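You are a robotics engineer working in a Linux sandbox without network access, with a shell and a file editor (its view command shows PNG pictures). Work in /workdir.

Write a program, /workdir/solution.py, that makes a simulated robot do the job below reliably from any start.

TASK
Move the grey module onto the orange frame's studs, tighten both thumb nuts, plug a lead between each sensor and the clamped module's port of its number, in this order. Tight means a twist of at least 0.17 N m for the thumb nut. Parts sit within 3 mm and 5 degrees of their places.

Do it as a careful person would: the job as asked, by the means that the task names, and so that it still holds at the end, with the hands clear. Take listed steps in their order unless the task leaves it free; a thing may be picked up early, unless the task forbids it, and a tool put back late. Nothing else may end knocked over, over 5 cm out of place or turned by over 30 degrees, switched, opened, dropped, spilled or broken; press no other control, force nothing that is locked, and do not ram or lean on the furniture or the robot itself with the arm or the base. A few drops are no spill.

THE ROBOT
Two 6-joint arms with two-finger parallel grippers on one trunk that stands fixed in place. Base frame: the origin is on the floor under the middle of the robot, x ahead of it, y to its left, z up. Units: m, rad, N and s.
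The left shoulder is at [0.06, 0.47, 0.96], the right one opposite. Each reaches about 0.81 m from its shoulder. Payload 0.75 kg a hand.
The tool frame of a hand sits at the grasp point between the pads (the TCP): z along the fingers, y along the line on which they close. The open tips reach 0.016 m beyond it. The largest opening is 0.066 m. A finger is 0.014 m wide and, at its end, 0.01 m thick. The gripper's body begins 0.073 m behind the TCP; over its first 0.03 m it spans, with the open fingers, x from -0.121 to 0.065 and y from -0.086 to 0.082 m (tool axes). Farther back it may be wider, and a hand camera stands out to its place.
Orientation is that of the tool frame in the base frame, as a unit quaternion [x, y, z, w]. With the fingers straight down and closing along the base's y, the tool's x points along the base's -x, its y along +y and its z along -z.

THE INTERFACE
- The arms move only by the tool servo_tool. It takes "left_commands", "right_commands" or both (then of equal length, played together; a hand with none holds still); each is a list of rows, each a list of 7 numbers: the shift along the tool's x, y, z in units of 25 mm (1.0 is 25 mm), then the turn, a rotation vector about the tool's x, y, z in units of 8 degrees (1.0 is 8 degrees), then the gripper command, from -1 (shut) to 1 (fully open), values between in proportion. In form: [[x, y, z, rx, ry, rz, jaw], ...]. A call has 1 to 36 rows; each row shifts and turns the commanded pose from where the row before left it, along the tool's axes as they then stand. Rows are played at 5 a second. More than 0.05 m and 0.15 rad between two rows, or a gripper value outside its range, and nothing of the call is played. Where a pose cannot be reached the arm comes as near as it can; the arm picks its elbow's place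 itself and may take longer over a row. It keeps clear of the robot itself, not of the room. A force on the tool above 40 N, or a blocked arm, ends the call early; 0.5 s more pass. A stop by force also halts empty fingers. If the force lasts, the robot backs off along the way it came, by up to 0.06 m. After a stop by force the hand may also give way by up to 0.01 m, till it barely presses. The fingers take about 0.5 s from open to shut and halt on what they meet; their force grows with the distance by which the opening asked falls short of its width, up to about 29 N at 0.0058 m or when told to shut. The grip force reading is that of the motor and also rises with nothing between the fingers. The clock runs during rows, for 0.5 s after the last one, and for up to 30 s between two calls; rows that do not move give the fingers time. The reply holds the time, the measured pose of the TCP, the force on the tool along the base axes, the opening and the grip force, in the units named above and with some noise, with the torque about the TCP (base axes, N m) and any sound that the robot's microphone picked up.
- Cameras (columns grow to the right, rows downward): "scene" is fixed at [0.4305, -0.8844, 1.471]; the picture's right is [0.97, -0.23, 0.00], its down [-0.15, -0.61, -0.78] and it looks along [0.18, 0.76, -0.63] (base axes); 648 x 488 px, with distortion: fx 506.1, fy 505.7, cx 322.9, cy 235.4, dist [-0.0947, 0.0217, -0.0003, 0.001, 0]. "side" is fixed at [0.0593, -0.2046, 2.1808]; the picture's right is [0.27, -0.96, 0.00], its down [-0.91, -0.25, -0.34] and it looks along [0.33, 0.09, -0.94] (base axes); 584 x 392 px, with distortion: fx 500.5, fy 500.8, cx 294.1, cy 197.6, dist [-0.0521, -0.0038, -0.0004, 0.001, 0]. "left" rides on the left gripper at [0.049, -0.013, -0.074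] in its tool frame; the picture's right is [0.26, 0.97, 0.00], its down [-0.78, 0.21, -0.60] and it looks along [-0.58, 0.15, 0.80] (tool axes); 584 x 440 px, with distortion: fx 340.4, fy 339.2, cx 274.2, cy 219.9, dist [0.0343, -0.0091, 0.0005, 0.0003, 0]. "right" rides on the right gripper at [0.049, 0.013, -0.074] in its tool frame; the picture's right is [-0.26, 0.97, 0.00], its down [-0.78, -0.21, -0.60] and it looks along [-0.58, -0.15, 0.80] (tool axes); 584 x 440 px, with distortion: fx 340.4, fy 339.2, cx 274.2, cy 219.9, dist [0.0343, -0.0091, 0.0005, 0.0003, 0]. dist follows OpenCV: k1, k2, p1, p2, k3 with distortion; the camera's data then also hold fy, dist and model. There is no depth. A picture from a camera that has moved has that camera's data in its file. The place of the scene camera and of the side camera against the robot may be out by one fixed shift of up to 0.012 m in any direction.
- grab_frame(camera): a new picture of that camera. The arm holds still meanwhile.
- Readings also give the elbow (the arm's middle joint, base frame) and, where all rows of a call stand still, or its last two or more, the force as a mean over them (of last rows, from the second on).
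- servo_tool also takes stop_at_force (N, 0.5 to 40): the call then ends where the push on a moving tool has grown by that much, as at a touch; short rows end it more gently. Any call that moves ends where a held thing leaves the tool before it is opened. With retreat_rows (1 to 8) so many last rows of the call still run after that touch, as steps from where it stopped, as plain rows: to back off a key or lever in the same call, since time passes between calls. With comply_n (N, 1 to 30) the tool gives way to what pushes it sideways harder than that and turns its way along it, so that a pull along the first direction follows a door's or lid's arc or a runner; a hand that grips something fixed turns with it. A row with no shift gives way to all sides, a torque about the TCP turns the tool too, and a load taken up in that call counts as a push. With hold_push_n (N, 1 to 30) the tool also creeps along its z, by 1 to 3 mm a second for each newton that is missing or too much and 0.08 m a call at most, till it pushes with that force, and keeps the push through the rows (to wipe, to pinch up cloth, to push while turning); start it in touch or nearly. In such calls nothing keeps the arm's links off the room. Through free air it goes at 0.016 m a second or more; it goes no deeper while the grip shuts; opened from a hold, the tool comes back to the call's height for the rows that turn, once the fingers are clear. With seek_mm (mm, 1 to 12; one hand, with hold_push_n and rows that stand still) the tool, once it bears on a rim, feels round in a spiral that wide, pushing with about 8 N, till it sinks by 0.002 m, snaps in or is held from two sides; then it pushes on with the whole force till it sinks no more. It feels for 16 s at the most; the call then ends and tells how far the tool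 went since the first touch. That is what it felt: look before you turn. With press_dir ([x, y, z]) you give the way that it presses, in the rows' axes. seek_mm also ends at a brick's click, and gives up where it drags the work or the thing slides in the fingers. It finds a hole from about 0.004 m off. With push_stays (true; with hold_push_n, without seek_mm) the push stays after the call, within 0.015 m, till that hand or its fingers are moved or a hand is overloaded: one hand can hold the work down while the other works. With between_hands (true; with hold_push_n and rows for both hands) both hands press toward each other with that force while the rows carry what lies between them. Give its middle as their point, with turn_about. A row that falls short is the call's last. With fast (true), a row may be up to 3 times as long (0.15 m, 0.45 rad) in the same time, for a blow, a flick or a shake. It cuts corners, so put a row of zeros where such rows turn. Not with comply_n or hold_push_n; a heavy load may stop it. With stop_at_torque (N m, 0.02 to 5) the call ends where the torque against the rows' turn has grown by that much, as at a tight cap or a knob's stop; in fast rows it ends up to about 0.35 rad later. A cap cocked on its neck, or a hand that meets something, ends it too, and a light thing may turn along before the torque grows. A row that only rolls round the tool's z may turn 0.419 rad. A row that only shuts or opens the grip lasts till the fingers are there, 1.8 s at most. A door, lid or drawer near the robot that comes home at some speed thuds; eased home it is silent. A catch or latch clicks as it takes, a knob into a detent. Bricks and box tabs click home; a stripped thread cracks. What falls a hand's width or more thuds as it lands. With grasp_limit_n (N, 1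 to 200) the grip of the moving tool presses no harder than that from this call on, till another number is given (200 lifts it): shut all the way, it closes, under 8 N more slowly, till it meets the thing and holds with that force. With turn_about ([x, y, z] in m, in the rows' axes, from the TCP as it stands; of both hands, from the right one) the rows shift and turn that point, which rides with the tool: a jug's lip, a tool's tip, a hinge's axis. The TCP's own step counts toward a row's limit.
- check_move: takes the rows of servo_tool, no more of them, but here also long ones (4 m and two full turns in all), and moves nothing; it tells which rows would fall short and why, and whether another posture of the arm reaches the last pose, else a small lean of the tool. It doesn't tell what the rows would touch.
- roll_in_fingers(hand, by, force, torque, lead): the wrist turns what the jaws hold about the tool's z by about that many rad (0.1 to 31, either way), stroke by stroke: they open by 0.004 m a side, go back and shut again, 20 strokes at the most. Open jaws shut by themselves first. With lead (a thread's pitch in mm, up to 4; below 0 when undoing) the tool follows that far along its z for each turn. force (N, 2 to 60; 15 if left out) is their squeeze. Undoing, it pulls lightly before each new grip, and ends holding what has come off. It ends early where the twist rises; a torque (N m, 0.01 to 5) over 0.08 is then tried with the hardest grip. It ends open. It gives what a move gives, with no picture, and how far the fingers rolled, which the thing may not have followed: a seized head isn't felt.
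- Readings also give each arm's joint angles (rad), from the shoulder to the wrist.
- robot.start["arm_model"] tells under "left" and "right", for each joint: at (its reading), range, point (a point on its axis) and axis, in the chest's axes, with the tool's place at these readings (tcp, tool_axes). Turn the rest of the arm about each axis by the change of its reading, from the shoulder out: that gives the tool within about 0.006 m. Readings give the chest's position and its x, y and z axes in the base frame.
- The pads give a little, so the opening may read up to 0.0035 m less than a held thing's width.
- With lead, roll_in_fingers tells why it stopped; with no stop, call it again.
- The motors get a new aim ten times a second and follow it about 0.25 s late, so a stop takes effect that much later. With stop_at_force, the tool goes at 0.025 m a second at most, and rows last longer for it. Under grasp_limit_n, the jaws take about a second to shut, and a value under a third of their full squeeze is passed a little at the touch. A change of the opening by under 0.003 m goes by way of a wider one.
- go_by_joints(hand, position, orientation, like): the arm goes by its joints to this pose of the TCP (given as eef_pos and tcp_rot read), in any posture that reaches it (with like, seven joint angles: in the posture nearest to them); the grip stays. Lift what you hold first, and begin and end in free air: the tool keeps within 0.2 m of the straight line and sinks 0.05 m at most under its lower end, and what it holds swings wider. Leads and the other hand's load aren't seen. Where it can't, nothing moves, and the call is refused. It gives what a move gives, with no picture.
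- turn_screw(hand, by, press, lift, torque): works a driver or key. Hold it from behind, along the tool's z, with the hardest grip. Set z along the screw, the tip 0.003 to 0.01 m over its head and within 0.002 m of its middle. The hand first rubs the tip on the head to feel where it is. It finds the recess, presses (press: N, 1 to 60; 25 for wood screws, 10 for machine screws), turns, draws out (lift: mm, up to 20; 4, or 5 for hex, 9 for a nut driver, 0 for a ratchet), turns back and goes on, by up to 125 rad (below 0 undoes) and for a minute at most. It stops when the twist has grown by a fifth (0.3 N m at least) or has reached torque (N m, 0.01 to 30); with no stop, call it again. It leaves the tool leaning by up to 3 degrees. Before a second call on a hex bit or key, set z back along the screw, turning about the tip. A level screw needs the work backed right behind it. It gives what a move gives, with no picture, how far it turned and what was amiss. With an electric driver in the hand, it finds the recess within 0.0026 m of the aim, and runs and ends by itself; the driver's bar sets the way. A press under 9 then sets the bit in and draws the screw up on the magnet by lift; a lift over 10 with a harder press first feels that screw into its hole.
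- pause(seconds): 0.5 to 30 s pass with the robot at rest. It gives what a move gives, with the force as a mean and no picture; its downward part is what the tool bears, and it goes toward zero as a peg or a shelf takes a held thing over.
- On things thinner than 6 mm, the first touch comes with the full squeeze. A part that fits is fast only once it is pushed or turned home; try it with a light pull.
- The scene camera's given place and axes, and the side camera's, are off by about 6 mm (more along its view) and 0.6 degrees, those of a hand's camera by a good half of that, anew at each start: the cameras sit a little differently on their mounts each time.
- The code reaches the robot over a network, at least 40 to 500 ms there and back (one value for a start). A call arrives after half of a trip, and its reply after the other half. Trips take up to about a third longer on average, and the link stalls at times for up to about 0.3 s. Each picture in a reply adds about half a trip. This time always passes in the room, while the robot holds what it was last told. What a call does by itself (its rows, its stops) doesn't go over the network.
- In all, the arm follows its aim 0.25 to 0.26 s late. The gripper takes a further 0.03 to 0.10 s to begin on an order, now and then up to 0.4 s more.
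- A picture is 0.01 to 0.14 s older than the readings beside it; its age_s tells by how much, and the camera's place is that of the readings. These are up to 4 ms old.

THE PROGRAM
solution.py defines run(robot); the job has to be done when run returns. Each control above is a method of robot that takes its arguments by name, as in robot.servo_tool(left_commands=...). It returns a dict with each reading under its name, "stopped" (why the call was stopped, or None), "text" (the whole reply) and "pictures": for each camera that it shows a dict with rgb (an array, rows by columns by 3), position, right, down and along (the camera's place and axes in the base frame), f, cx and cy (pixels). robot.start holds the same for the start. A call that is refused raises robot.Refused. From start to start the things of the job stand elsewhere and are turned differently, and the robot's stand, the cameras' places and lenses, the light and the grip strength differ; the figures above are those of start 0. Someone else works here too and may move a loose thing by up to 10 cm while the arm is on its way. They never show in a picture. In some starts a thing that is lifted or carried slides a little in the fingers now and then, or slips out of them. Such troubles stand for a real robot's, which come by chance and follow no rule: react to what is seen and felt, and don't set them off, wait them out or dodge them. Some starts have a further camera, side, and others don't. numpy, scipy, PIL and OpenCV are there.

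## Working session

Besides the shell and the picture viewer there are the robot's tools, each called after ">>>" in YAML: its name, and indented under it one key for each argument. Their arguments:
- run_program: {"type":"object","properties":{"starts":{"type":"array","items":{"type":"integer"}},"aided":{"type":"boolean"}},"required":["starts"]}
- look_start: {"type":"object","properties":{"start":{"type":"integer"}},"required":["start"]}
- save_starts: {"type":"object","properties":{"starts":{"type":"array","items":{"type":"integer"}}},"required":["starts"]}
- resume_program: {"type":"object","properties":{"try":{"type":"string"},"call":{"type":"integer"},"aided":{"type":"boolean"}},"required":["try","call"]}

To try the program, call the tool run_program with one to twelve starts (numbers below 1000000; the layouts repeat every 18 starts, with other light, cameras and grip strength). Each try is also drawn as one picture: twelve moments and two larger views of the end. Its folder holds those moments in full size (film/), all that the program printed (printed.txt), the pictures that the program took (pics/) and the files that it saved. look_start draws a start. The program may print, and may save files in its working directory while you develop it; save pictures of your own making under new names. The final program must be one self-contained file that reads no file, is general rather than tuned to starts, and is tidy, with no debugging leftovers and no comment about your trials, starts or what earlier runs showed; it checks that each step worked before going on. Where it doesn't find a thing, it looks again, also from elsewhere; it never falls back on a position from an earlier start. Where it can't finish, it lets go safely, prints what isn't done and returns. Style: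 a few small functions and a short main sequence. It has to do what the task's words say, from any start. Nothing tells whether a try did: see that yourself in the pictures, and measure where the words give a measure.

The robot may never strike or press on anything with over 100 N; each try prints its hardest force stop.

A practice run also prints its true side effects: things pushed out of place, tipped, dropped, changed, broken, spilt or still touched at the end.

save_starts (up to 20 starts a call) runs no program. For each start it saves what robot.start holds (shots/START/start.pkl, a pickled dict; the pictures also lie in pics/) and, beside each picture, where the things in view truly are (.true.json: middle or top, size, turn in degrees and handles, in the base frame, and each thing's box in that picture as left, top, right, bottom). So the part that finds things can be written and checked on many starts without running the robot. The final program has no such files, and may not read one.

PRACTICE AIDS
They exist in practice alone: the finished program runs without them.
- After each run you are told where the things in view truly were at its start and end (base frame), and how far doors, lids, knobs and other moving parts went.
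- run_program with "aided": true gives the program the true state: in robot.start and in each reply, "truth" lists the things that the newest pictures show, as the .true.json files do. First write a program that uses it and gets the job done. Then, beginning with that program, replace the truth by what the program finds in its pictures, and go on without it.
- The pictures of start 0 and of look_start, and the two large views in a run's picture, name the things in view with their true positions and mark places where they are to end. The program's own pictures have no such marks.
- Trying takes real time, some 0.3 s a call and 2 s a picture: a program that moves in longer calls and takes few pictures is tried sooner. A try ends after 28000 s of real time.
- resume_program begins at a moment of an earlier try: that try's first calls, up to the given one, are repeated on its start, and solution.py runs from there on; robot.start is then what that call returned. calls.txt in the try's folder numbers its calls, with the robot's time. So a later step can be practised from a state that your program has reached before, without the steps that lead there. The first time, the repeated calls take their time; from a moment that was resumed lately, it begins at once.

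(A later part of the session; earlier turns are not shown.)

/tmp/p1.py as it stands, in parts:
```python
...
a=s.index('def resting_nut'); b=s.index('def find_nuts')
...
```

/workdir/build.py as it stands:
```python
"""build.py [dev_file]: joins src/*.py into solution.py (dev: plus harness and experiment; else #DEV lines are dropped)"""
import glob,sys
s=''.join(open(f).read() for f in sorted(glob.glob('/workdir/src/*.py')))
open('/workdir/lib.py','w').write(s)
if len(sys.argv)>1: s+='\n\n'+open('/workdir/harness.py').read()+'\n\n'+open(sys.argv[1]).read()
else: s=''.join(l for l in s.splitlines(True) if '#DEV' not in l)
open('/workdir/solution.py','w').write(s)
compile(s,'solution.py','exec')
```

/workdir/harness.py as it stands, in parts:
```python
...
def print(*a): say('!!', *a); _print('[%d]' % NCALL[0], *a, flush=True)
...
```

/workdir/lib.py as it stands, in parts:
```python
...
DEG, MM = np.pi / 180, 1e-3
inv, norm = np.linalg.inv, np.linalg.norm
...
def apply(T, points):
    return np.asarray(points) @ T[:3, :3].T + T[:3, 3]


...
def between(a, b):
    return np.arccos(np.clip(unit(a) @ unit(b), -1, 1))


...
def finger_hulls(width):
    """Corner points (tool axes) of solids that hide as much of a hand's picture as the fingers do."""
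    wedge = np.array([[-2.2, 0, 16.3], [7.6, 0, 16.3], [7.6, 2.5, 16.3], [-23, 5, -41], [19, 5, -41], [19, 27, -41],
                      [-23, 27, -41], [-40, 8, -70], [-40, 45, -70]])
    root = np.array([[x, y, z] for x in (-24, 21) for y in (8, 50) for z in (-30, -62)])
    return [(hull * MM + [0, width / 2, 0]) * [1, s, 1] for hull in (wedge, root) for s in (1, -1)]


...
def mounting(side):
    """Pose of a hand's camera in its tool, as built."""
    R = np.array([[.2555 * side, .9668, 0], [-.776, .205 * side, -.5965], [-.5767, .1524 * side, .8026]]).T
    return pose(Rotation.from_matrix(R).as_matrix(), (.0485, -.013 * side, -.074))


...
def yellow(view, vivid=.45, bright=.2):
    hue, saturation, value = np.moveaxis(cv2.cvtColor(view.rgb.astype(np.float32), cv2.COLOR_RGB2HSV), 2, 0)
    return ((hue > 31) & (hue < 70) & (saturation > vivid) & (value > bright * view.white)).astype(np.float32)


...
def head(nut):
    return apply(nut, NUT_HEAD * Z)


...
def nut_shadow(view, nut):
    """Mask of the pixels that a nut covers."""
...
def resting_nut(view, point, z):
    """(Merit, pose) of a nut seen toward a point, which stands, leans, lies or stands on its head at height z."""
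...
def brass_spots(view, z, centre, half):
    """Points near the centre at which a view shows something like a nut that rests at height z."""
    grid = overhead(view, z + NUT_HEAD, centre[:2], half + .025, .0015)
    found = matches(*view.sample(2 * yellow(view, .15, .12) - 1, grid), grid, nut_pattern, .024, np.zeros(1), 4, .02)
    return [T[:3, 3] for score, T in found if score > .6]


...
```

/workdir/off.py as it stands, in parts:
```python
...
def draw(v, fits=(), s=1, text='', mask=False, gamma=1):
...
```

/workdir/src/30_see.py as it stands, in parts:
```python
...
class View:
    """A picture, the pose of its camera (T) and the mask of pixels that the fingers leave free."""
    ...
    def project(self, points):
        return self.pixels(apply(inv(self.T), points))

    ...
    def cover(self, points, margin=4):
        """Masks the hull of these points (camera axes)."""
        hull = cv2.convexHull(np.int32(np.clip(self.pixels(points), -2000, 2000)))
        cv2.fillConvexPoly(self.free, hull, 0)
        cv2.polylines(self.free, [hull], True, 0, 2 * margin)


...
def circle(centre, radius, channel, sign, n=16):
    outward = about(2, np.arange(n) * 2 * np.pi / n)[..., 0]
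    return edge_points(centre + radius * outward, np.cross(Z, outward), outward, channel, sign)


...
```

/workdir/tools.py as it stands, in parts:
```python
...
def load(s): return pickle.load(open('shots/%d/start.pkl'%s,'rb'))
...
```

```bash
cd /workdir && cat > t46.py <<'E'
import cv2, numpy as np, sys, glob
def sh(files, out, cols=3, s=1):
    ims=[]
    for f in files:
        im=cv2.imread(f); im=cv2.resize(im,(int(584*s),int(440*s))); cv2.putText(im,f.split('/')[-1],(5,20),0,.6,(0,255,255),2); ims.append(im)
    while len(ims)%cols: ims.append(ims[0]*0)
    cv2.imwrite(out,np.vstack([np.hstack(ims[i:i+cols]) for i in range(0,len(ims),cols)]))
if __name__=='__main__':
    sh(['runs/034_start24/pics/%d_right.png'%k for k in (930,933,936,939)],'v/a.png',2,1.2)
    fs=sorted(glob.glob('runs/034_start23/pics/*.png')); fs=[f for f in fs if 218<=int(f.split('/')[-1][:3])<=273]
    sh(fs,'v/b.png',4,.75)
    print(len(fs))
E
python3 t46.py
```

```text
15
```

View /workdir/v/a.png

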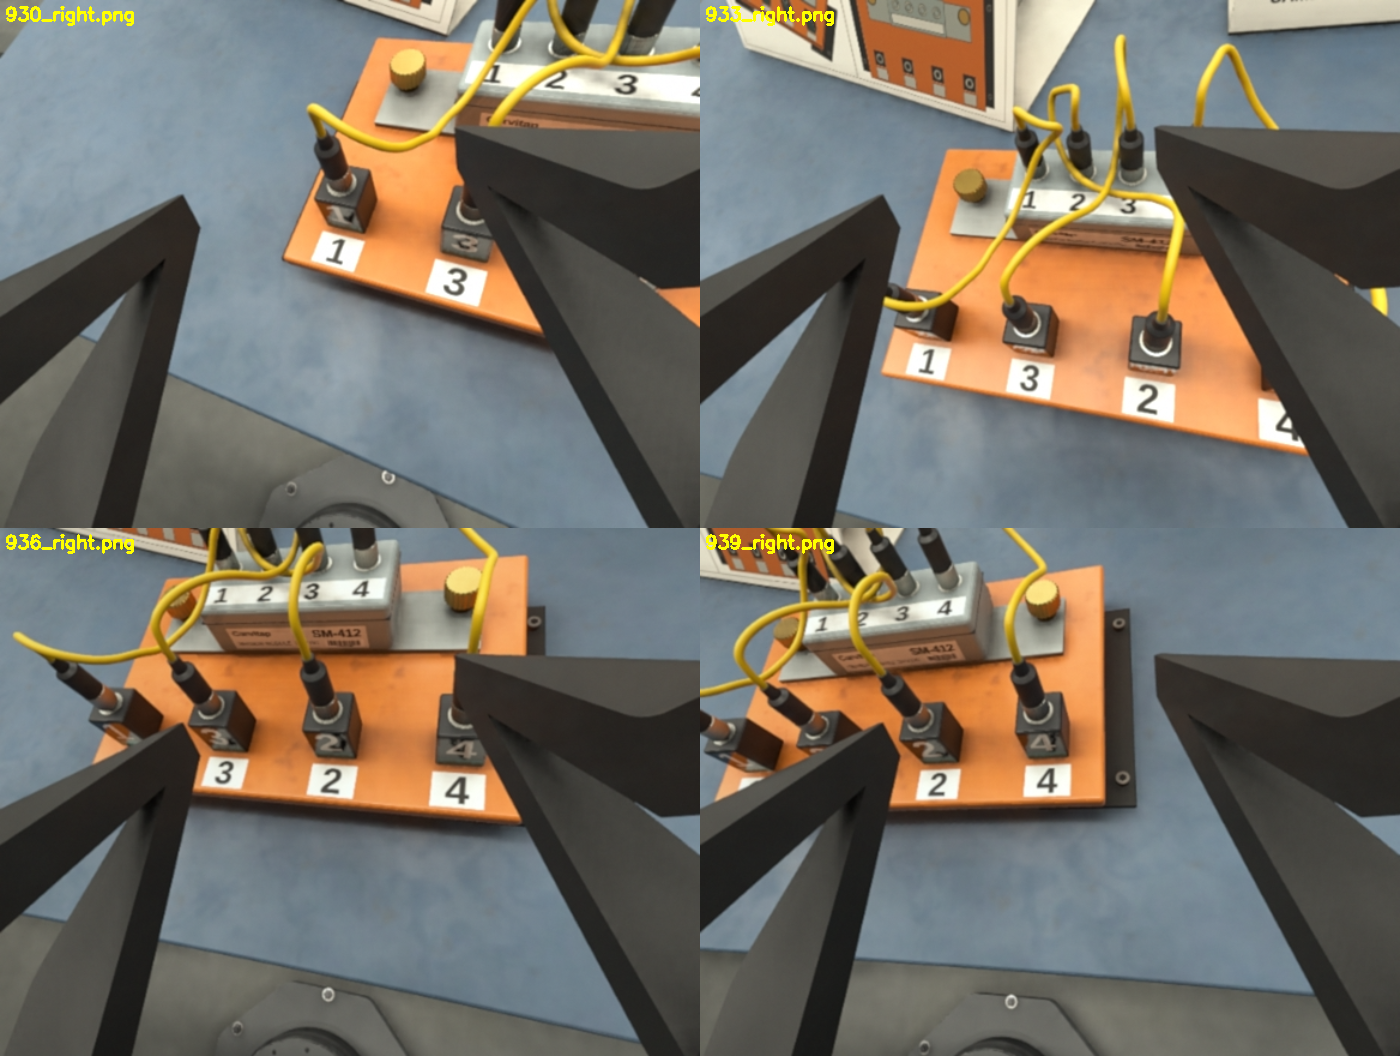

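View /workdir/v/b.png

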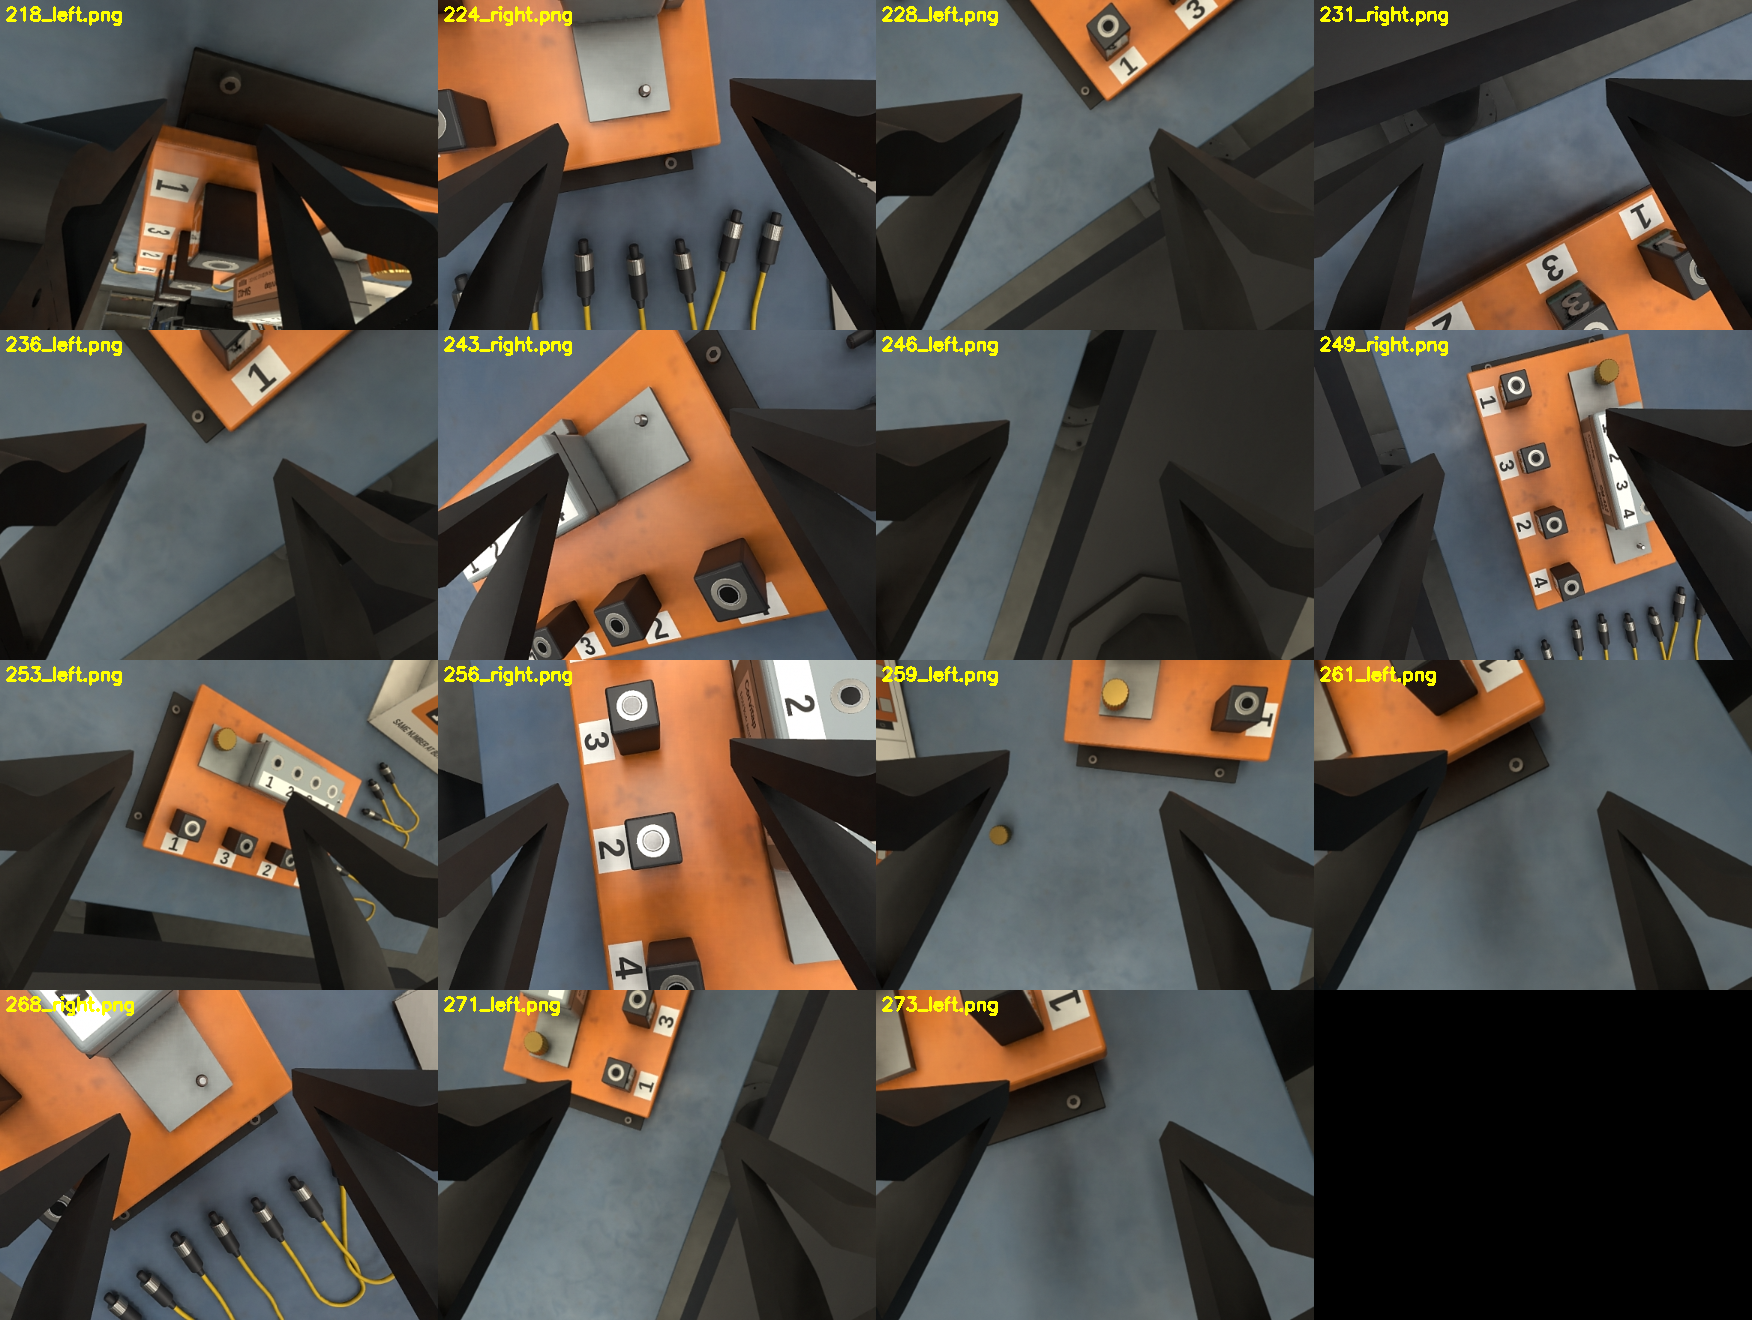

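```bash
cd /workdir && cat > off2.py <<'E'
from off import *
import json
def pic(run, name, gape=.066):
    f = '/workdir/runs/%s/pics/%s' % (run, name)
    d = json.load(open(f + '.json')); d['rgb'] = cv2.imread(f + '.png')[..., ::-1].copy()
    v = View(d); side = 1 if 'left' in name else -1
    v.gape = gape; v.name = name
    for hull in finger_hulls(gape): v.cover(apply(inv(mounting(side)), hull), 10)
    return v
def names(run, lo=0, hi=9999, hand=None):
    L = sorted((os.path.basename(f)[:-4] for f in glob.glob('/workdir/runs/%s/pics/*.png' % run)), key=lambda n: int(n.split('_')[0]))
    return [n for n in L if lo <= int(n.split('_')[0]) <= hi and n.split('_')[1] in ((hand,) if hand else ('left', 'right'))]
def aim(v, z=.74):
    d = v.T[:3, :3] @ np.r_[(np.array([292, 220]) - v.centre) / v.focal, 1]
    return v.T[:3, 3] + d * (z - v.T[2, 3]) / d[2]
E
cat > t47.py <<'E'
from off2 import *
import sys
run = sys.argv[1]; ims = []
for n in names(run, int(sys.argv[2]), int(sys.argv[3])):
    v = pic(run, n)
    if v.T[2, 2] > -.5: continue
    c = aim(v); im = draw(v, text=n)
    y = yellow(v, .15, .12) > 0
    im[y] = im[y] // 2 + np.uint8([100, 0, 100])
    for p in brass_spots(v, .74, c, .25):
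        m, T = resting_nut(v, p, .74)
        u = np.int32(v.project(head(T)))
        mask = nut_shadow(v, T) & (v.free > 0)
        hsv = cv2.cvtColor(v.rgb.astype(np.float32), cv2.COLOR_RGB2HSV)[mask]
        print(n, round(m, 2), head(T), 'tilt', round(between(T[:3, 2], Z) / DEG), 'hsv', np.median(hsv, 0) / [1, 1, v.white] if mask.any() else None, 'white', v.white)
        cv2.circle(im, tuple(u), 14, (0, 255, 0) if m > .4 else (0, 0, 255), 2); cv2.putText(im, '%.2f' % m, tuple(u + 14), 0, .6, (255, 255, 255), 2)
    ims.append(cv2.resize(im, None, fx=.7, fy=.7))
while len(ims) % 4: ims.append(ims[0] * 0)
cv2.imwrite('v/a.png', np.vstack([np.hstack(ims[i:i + 4]) for i in range(0, len(ims), 4)]))
E
time python3 t47.py 034_start23 186 273; cat t34.py
```

```text
194_left 0.61 [ 0.35 -0.01  0.75] tilt 90 hsv [45.45  0.15  1.81] white 112.666664
209_left 0.73 [0.47 0.11 0.76] tilt 55 hsv [36.    0.26  0.42] white 113.0
209_left 0.49 [0.32 0.11 0.76] tilt 55 hsv [38.18  0.24  0.37] white 113.0
209_left 0.53 [0.33 0.04 0.74] tilt 180 hsv [43.85  0.17  0.8 ] white 113.0
209_left 0.61 [0.42 0.05 0.76] tilt 0 hsv [44.44  0.17  1.46] white 113.0
211_left 0.45 [0.32 0.11 0.75] tilt 90 hsv [37.5   0.26  0.33] white 96.666664
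211_left 0.64 [0.3  0.04 0.75] tilt 90 hsv [43.64  0.16  2.08] white 96.666664
218_left 0.51 [ 0.37 -0.1   0.75] tilt 90 hsv [24.38  0.39  0.38] white 105.666664
218_left 0.34 [0.33 0.12 0.75] tilt 90 hsv [36.    0.3   0.26] white 105.666664
228_left 0.51 [0.32 0.11 0.75] tilt 90 hsv [40.    0.21  0.45] white 116.666664
228_left 0.53 [0.37 0.05 0.75] tilt 90 hsv [44.12  0.18  0.93] white 116.666664
228_left 0.36 [0.19 0.15 0.76] tilt 0 hsv [49.09  0.17  0.52] white 116.666664
228_left 0.42 [0.34 0.11 0.76] tilt 0 hsv [38.18  0.23  0.45] white 116.666664
236_left 0.52 [0.32 0.1  0.75] tilt 90 hsv [40.    0.21  0.42] white 110.333336
236_left 0.49 [0.32 0.05 0.76] tilt 55 hsv [44.35  0.16  1.93] white 110.333336
236_left 0.62 [0.2  0.02 0.76] tilt 0 hsv [52.5   0.17  0.44] white 110.333336
236_left 0.38 [0.34 0.11 0.76] tilt 0 hsv [38.18  0.23  0.46] white 110.333336
249_right 0.78 [0.48 0.07 0.76] tilt 0 hsv [39.16  0.61  1.11] white 139.33333
253_left 0.21 [ 0.47 -0.09  0.76] tilt 55 hsv [50.    0.15  1.35] white 134.0
253_left 0.14 [ 0.47 -0.13  0.76] tilt 55 hsv [51.11  0.15  1.36] white 134.0
253_left 0.76 [0.46 0.04 0.76] tilt 0 hsv [40.    0.65  1.31] white 134.0
253_left 0.17 [ 0.47 -0.05  0.76] tilt 55 hsv [50.    0.15  1.35] white 134.0
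259_left 0.99 [0.57 0.21 0.76] tilt 0 hsv [39.31  0.63  0.95] white 127.333336
259_left 0.65 [0.33 0.11 0.75] tilt 90 hsv [38.18  0.24  0.34] white 127.333336
259_left 0.63 [0.48 0.11 0.76] tilt 55 hsv [35.    0.28  0.35] white 127.333336
259_left 0.63 [0.32 0.04 0.74] tilt 180 hsv [45.    0.18  0.64] white 127.333336
261_left 0.39 [0.32 0.11 0.76] tilt 55 hsv [36.    0.27  0.29] white 114.666664
261_left 0.58 [0.31 0.05 0.75] tilt 90 hsv [43.45  0.16  1.68] white 114.666664
271_left 0.56 [0.37 0.05 0.75] tilt 90 hsv [44.21  0.18  0.89] white 132.0
271_left 0.53 [0.32 0.1  0.75] tilt 90 hsv [40.    0.21  0.41] white 132.0
271_left 0.78 [0.48 0.05 0.76] tilt 55 hsv [39.65  0.65  1.35] white 132.0
271_left 0.66 [ 0.36 -0.04  0.74] tilt 180 hsv [45.    0.17  0.76] white 132.0
273_left 0.61 [0.32 0.05 0.75] tilt 90 hsv [44.    0.16  1.72] white 115.333336
273_left 0.45 [0.32 0.11 0.76] tilt 55 hsv [37.5   0.26  0.29] white 115.333336
from off import *
import glob,time,sys
runs=sys.argv[1:] or ['026_start11','032_start13','032_start0','026_start2','026_start3','032_start8']
ims=[]
for r in runs:
    seen=set()
    for v in views(r):
        if not v.e['tag'].startswith(('nut','table','drop')) or v.e['frame'] is None: continue
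        fr=v.e['frame']; table=fr[2,3]-PLATE_HEIGHT
        T=[t for t in v.e['truth'] or [] if 'nut' in t['name']]
        for t in T:
            c=np.array(t['centre']); u=v.project(c); d=norm(c-v.T[:3,3])
            if not((u>25).all() and (u<[559,415]).all() and v.free[int(u[1])-12:int(u[1])+12,int(u[0])-12:int(u[0])+12].all()) or d<.12 or d>.4: continue
            if c[2]>.8 or (c[2]>.76 and t['tilt']<5 and c[2]>.794): continue
            key=(tuple(c),round(d,2))
            if key in seen: continue
            seen.add(key)
            z=table if c[2]<.76 else fr[2,3]+.002
            t0=time.process_time()
            F=[resting_nut(v,p,z) for p in brass_spots(v,z,c,.02)]
            f=max(F,key=lambda f:f[0]) if F else None
            import off
            best=[max(g,key=lambda f:f[0]) for g in (off.FOUND[:1],off.FOUND[1:2],off.FOUND[2:20],off.FOUND[20:])]
            ok=f and abs(between(f[1][:3,2],Z)/DEG-t['tilt'])<10
            print('  ' if ok else 'XX',r,v.e['n'],'d %.2f'%d,'tilt',t['tilt'],'|',f and ((apply(f[1],.01*Z)-c)*1000).round(),' '.join('%.2f'%b[0] for b in best),'%.2fs'%(time.process_time()-t0))
            if t['tilt']>10 or not ok:
                im=draw(v,[(nut_edges,f[1])] if f else [],s=3,gamma=.8); ims.append(crop(v,im,c,45,3))
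sheet(ims[:35],7,'v/a.png',1)
real	0m31.583s
user	0m31.415s
sys	0m0.369s
```

View /workdir/v/a.png

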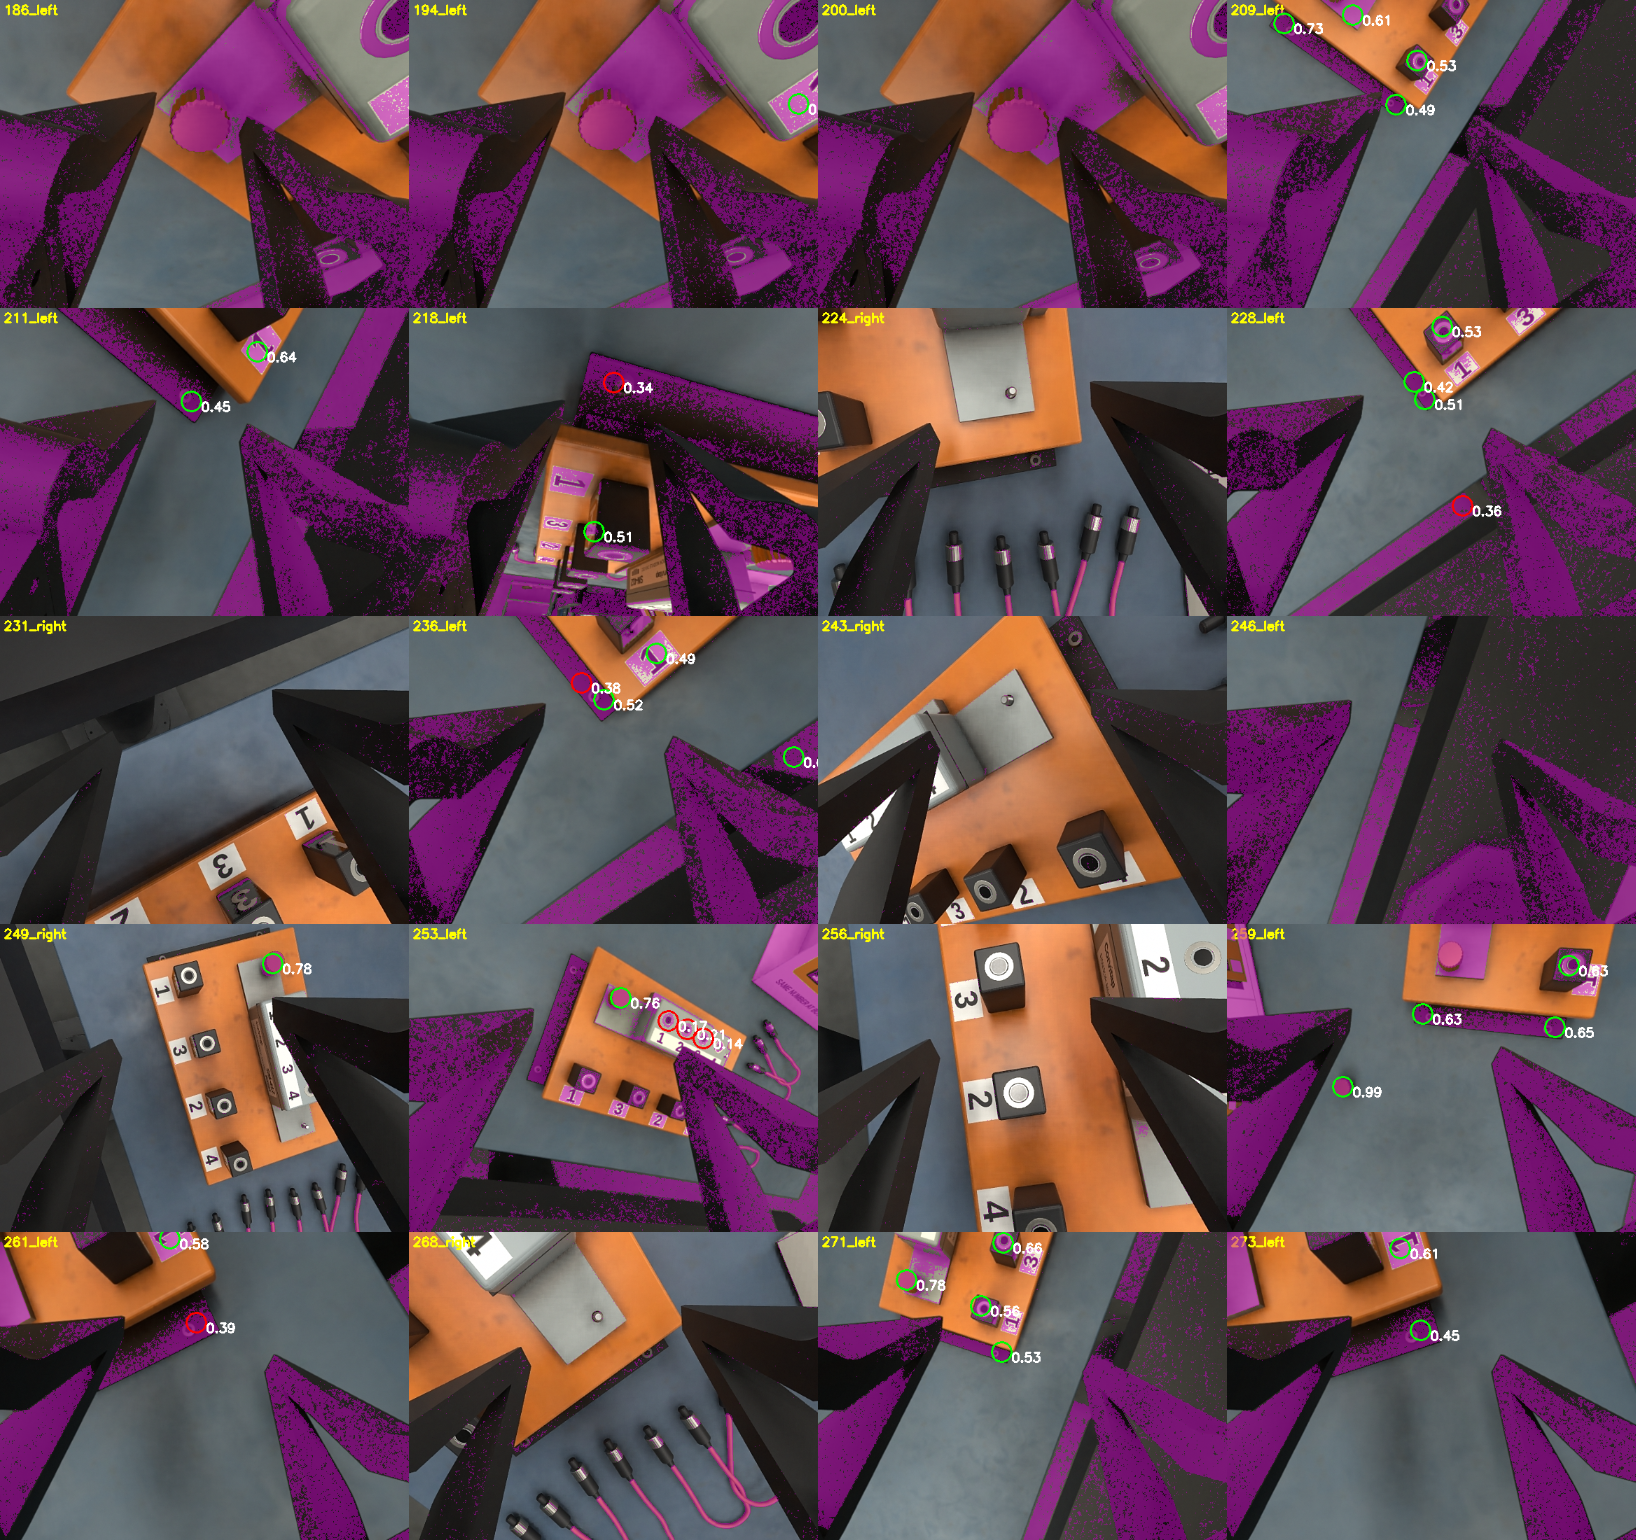

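```bash
cd /workdir && cat > t48.py <<'E'
from off2 import *
for run in sorted(os.path.basename(r) for r in glob.glob('runs/03[234]_*')):
    out = run
    for hand in ('left', 'right'):
        N = names(run, 1, 9999, hand)
        cs = []
        for n in N[:8]:
            v = pic(run, n); m = cv2.erode((v.free == 0).astype(np.uint8), np.ones((41, 41), np.uint8)) > 0
            c = v.rgb[v.free == 0].astype(float); g = c.mean(1); c = c[g < np.percentile(g, 60)]
            c = c.mean(0); cs.append(c / c.mean())
        if cs: out += '  %s first %s median %s sd %s' % (hand, np.mean(cs[:2], 0), np.median(cs, 0), np.std(cs, 0))
    print(out)
E
python3 t48.py; python3 t47.py 034_start19 290 420 | head -50; grep -n grab runs/034_start19/calls.txt | awk '$2>850' | head -20
```

```text
032_start0
032_start1
032_start11
032_start12
032_start13
032_start16
032_start3
032_start4
032_start5
032_start7
032_start8
032_start9
033_start0  left first [1.02 1.01 0.97] median [1.08 0.98 0.94] sd [0.06 0.02 0.04]  right first [1.04 1.02 0.94] median [1.08 0.99 0.92] sd [0.04 0.01 0.03]
033_start10  left first [1.   1.03 0.98] median [1.08 1.   0.92] sd [0.05 0.02 0.04]  right first [1.03 1.02 0.95] median [1.07 1.   0.93] sd [0.04 0.01 0.03]
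033_start12  left first [1.   1.01 0.99] median [1.07 0.99 0.94] sd [0.05 0.02 0.04]  right first [0.98 1.02 1.  ] median [1.04 0.99 0.97] sd [0.05 0.01 0.04]
033_start13  left first [1.07 1.   0.92] median [1.13 0.98 0.89] sd [0.05 0.02 0.04]  right first [1.07 1.01 0.91] median [1.11 0.99 0.9 ] sd [0.05 0.01 0.03]
033_start14  left first [1.03 1.02 0.94] median [1.11 0.99 0.9 ] sd [0.06 0.02 0.04]  right first [1.07 1.01 0.92] median [1.11 0.99 0.9 ] sd [0.04 0.01 0.03]
033_start15  left first [0.96 1.01 1.03] median [1.03 0.99 0.98] sd [0.05 0.01 0.04]  right first [0.97 1.   1.03] median [1.04 0.98 0.98] sd [0.04 0.01 0.03]
033_start17  left first [0.93 1.02 1.06] median [0.99 0.99 1.02] sd [0.04 0.02 0.03]  right first [1.05 1.   0.95] median [1.09 0.98 0.92] sd [0.04 0.01 0.03]
033_start2  left first [1.01 1.01 0.98] median [1.08 0.98 0.93] sd [0.06 0.02 0.04]  right first [1.01 1.02 0.97] median [1.06 1.   0.94] sd [0.05 0.01 0.03]
033_start5  left first [1.   0.99 1.01] median [1.07 0.97 0.96] sd [0.04 0.01 0.03]  right first [0.97 0.99 1.04] median [1.01 0.97 1.01] sd [0.04 0.01 0.03]
033_start6  left first [0.99 1.02 0.99] median [1.05 0.99 0.96] sd [0.05 0.02 0.03]  right first [1.01 0.98 1.01] median [1.06 0.96 0.98] sd [0.04 0.01 0.03]
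033_start7  left first [0.97 1.01 1.01] median [1.05 0.99 0.96] sd [0.06 0.02 0.05]  right first [1.08 1.01 0.91] median [1.13 0.99 0.88] sd [0.04 0.01 0.03]
033_start8  left first [1.04 1.01 0.95] median [1.12 0.98 0.9 ] sd [0.05 0.02 0.04]  right first [1.05 1.01 0.94] median [1.1  0.99 0.91] sd [0.04 0.01 0.03]
034_start19  left first [1.11 0.99 0.9 ] median [1.16 0.97 0.87] sd [0.06 0.02 0.04]  right first [0.98 1.   1.02] median [1.02 0.98 1.  ] sd [0.05 0.01 0.04]
034_start21  left first [1.02 1.03 0.95] median [1.07 1.   0.92] sd [0.04 0.02 0.03]  right first [1.04 1.02 0.94] median [1.08 0.99 0.92] sd [0.04 0.01 0.02]
034_start22  left first [1.01 1.   0.99] median [1.09 0.98 0.93] sd [0.06 0.02 0.04]  right first [1.01 1.   0.99] median [1.06 0.99 0.95] sd [0.05 0.01 0.04]
034_start23  left first [1.09 1.04 0.87] median [1.17 1.01 0.83] sd [0.05 0.02 0.03]  right first [1.05 1.   0.95] median [1.11 0.98 0.91] sd [0.04 0.01 0.03]
034_start24  left first [1.09 1.01 0.9 ] median [1.14 0.98 0.88] sd [0.03 0.01 0.02]  right first [1.03 1.03 0.94] median [1.1 1.  0.9] sd [0.05 0.02 0.03]
034_start25  left first [1.03 1.   0.97] median [1.09 0.98 0.93] sd [0.05 0.01 0.04]  right first [1.04 1.   0.96] median [1.08 0.98 0.93] sd [0.04 0.01 0.03]
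034_start27  left first [0.99 0.99 1.02] median [1.07 0.97 0.96] sd [0.06 0.02 0.05]  right first [1.03 0.99 0.97] median [1.08 0.97 0.95] sd [0.05 0.01 0.03]
034_start29  left first [0.95 1.01 1.04] median [1.02 0.99 0.99] sd [0.06 0.02 0.04]  right first [0.97 1.   1.03] median [1.04 0.98 0.98] sd [0.05 0.01 0.04]
034_start30  left first [1.   0.99 1.01] median [1.07 0.97 0.96] sd [0.05 0.01 0.04]  right first [1.02 0.99 0.99] median [1.04 0.98 0.98] sd [0.04 0.01 0.03]
034_start33  left first [1.05 1.02 0.93] median [1.12 1.   0.89] sd [0.06 0.02 0.04]  right first [1.05 1.   0.95] median [1.12 0.97 0.91] sd [0.04 0.01 0.03]
034_start34  left first [1.05 1.02 0.93] median [1.12 0.99 0.89] sd [0.05 0.02 0.04]  right first [1.07 1.02 0.9 ] median [1.13 1.   0.88] sd [0.05 0.02 0.03]
034_start35  left first [1.1  0.99 0.91] median [1.16 0.96 0.88] sd [0.05 0.02 0.03]  right first [1.13 0.98 0.89] median [1.17 0.96 0.86] sd [0.04 0.01 0.03]
370_left 1.05 [0.7  0.2  0.75] tilt 0 hsv [37.06  0.61  1.41] white 142.66667
370_left 0.6 [ 0.61 -0.05  0.75] tilt 90 hsv [47.06  0.4   1.78] white 142.66667
373_left 1.0 [0.69 0.2  0.76] tilt 0 hsv [37.22  0.64  1.42] white 117.333336
387_left 0.87 [0.6  0.04 0.76] tilt 55 hsv [37.01  0.64  1.47] white 117.666664
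387_left 0.95 [0.75 0.17 0.76] tilt 0 hsv [34.78  0.64  0.79] white 117.666664
390_left 0.85 [0.76 0.17 0.76] tilt 0 hsv [35.08  0.66  0.76] white 114.333336
400_left 0.74 [0.79 0.14 0.74] tilt 180 hsv [37.02  0.61  1.72] white 126.0
402_left 0.6 [0.78 0.16 0.75] tilt 55 hsv [36.85  0.62  1.57] white 129.33333
412_left 0.88 [0.59 0.02 0.76] tilt 55 hsv [36.11  0.64  1.37] white 129.0
412_left 1.02 [0.77 0.16 0.76] tilt 0 hsv [35.06  0.65  0.86] white 129.0
412_left 0.72 [0.84 0.37 0.76] tilt 55 hsv [34.74  0.17  0.91] white 129.0
414_left 0.98 [0.77 0.17 0.75] tilt 0 hsv [35.68  0.67  1.03] white 101.666664
414_left 0.3 [0.89 0.26 0.75] tilt 90 hsv [34.74  0.19  1.18] white 101.666664
297:297 862.8 s grab_frame
302:302 879.4 s grab_frame
307:307 896.5 s grab_frame
312:312 913.2 s grab_frame
317:317 921.7 s grab_frame
325:325 938.8 s grab_frame
327:327 943.9 s grab_frame
332:332 958.0 s grab_frame
338:338 975.8 s grab_frame
341:341 990.3 s grab_frame
343:343 995.7 s grab_frame
350:350 1019.4 s grab_frame
353:353 1033.7 s grab_frame
355:355 1039.4 s grab_frame
361:361 1061.5 s grab_frame
364:364 1075.3 s grab_frame
366:366 1080.2 s grab_frame
373:373 1102.1 s grab_frame
376:376 1115.1 s grab_frame
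378:378 1119.2 s grab_frame
```

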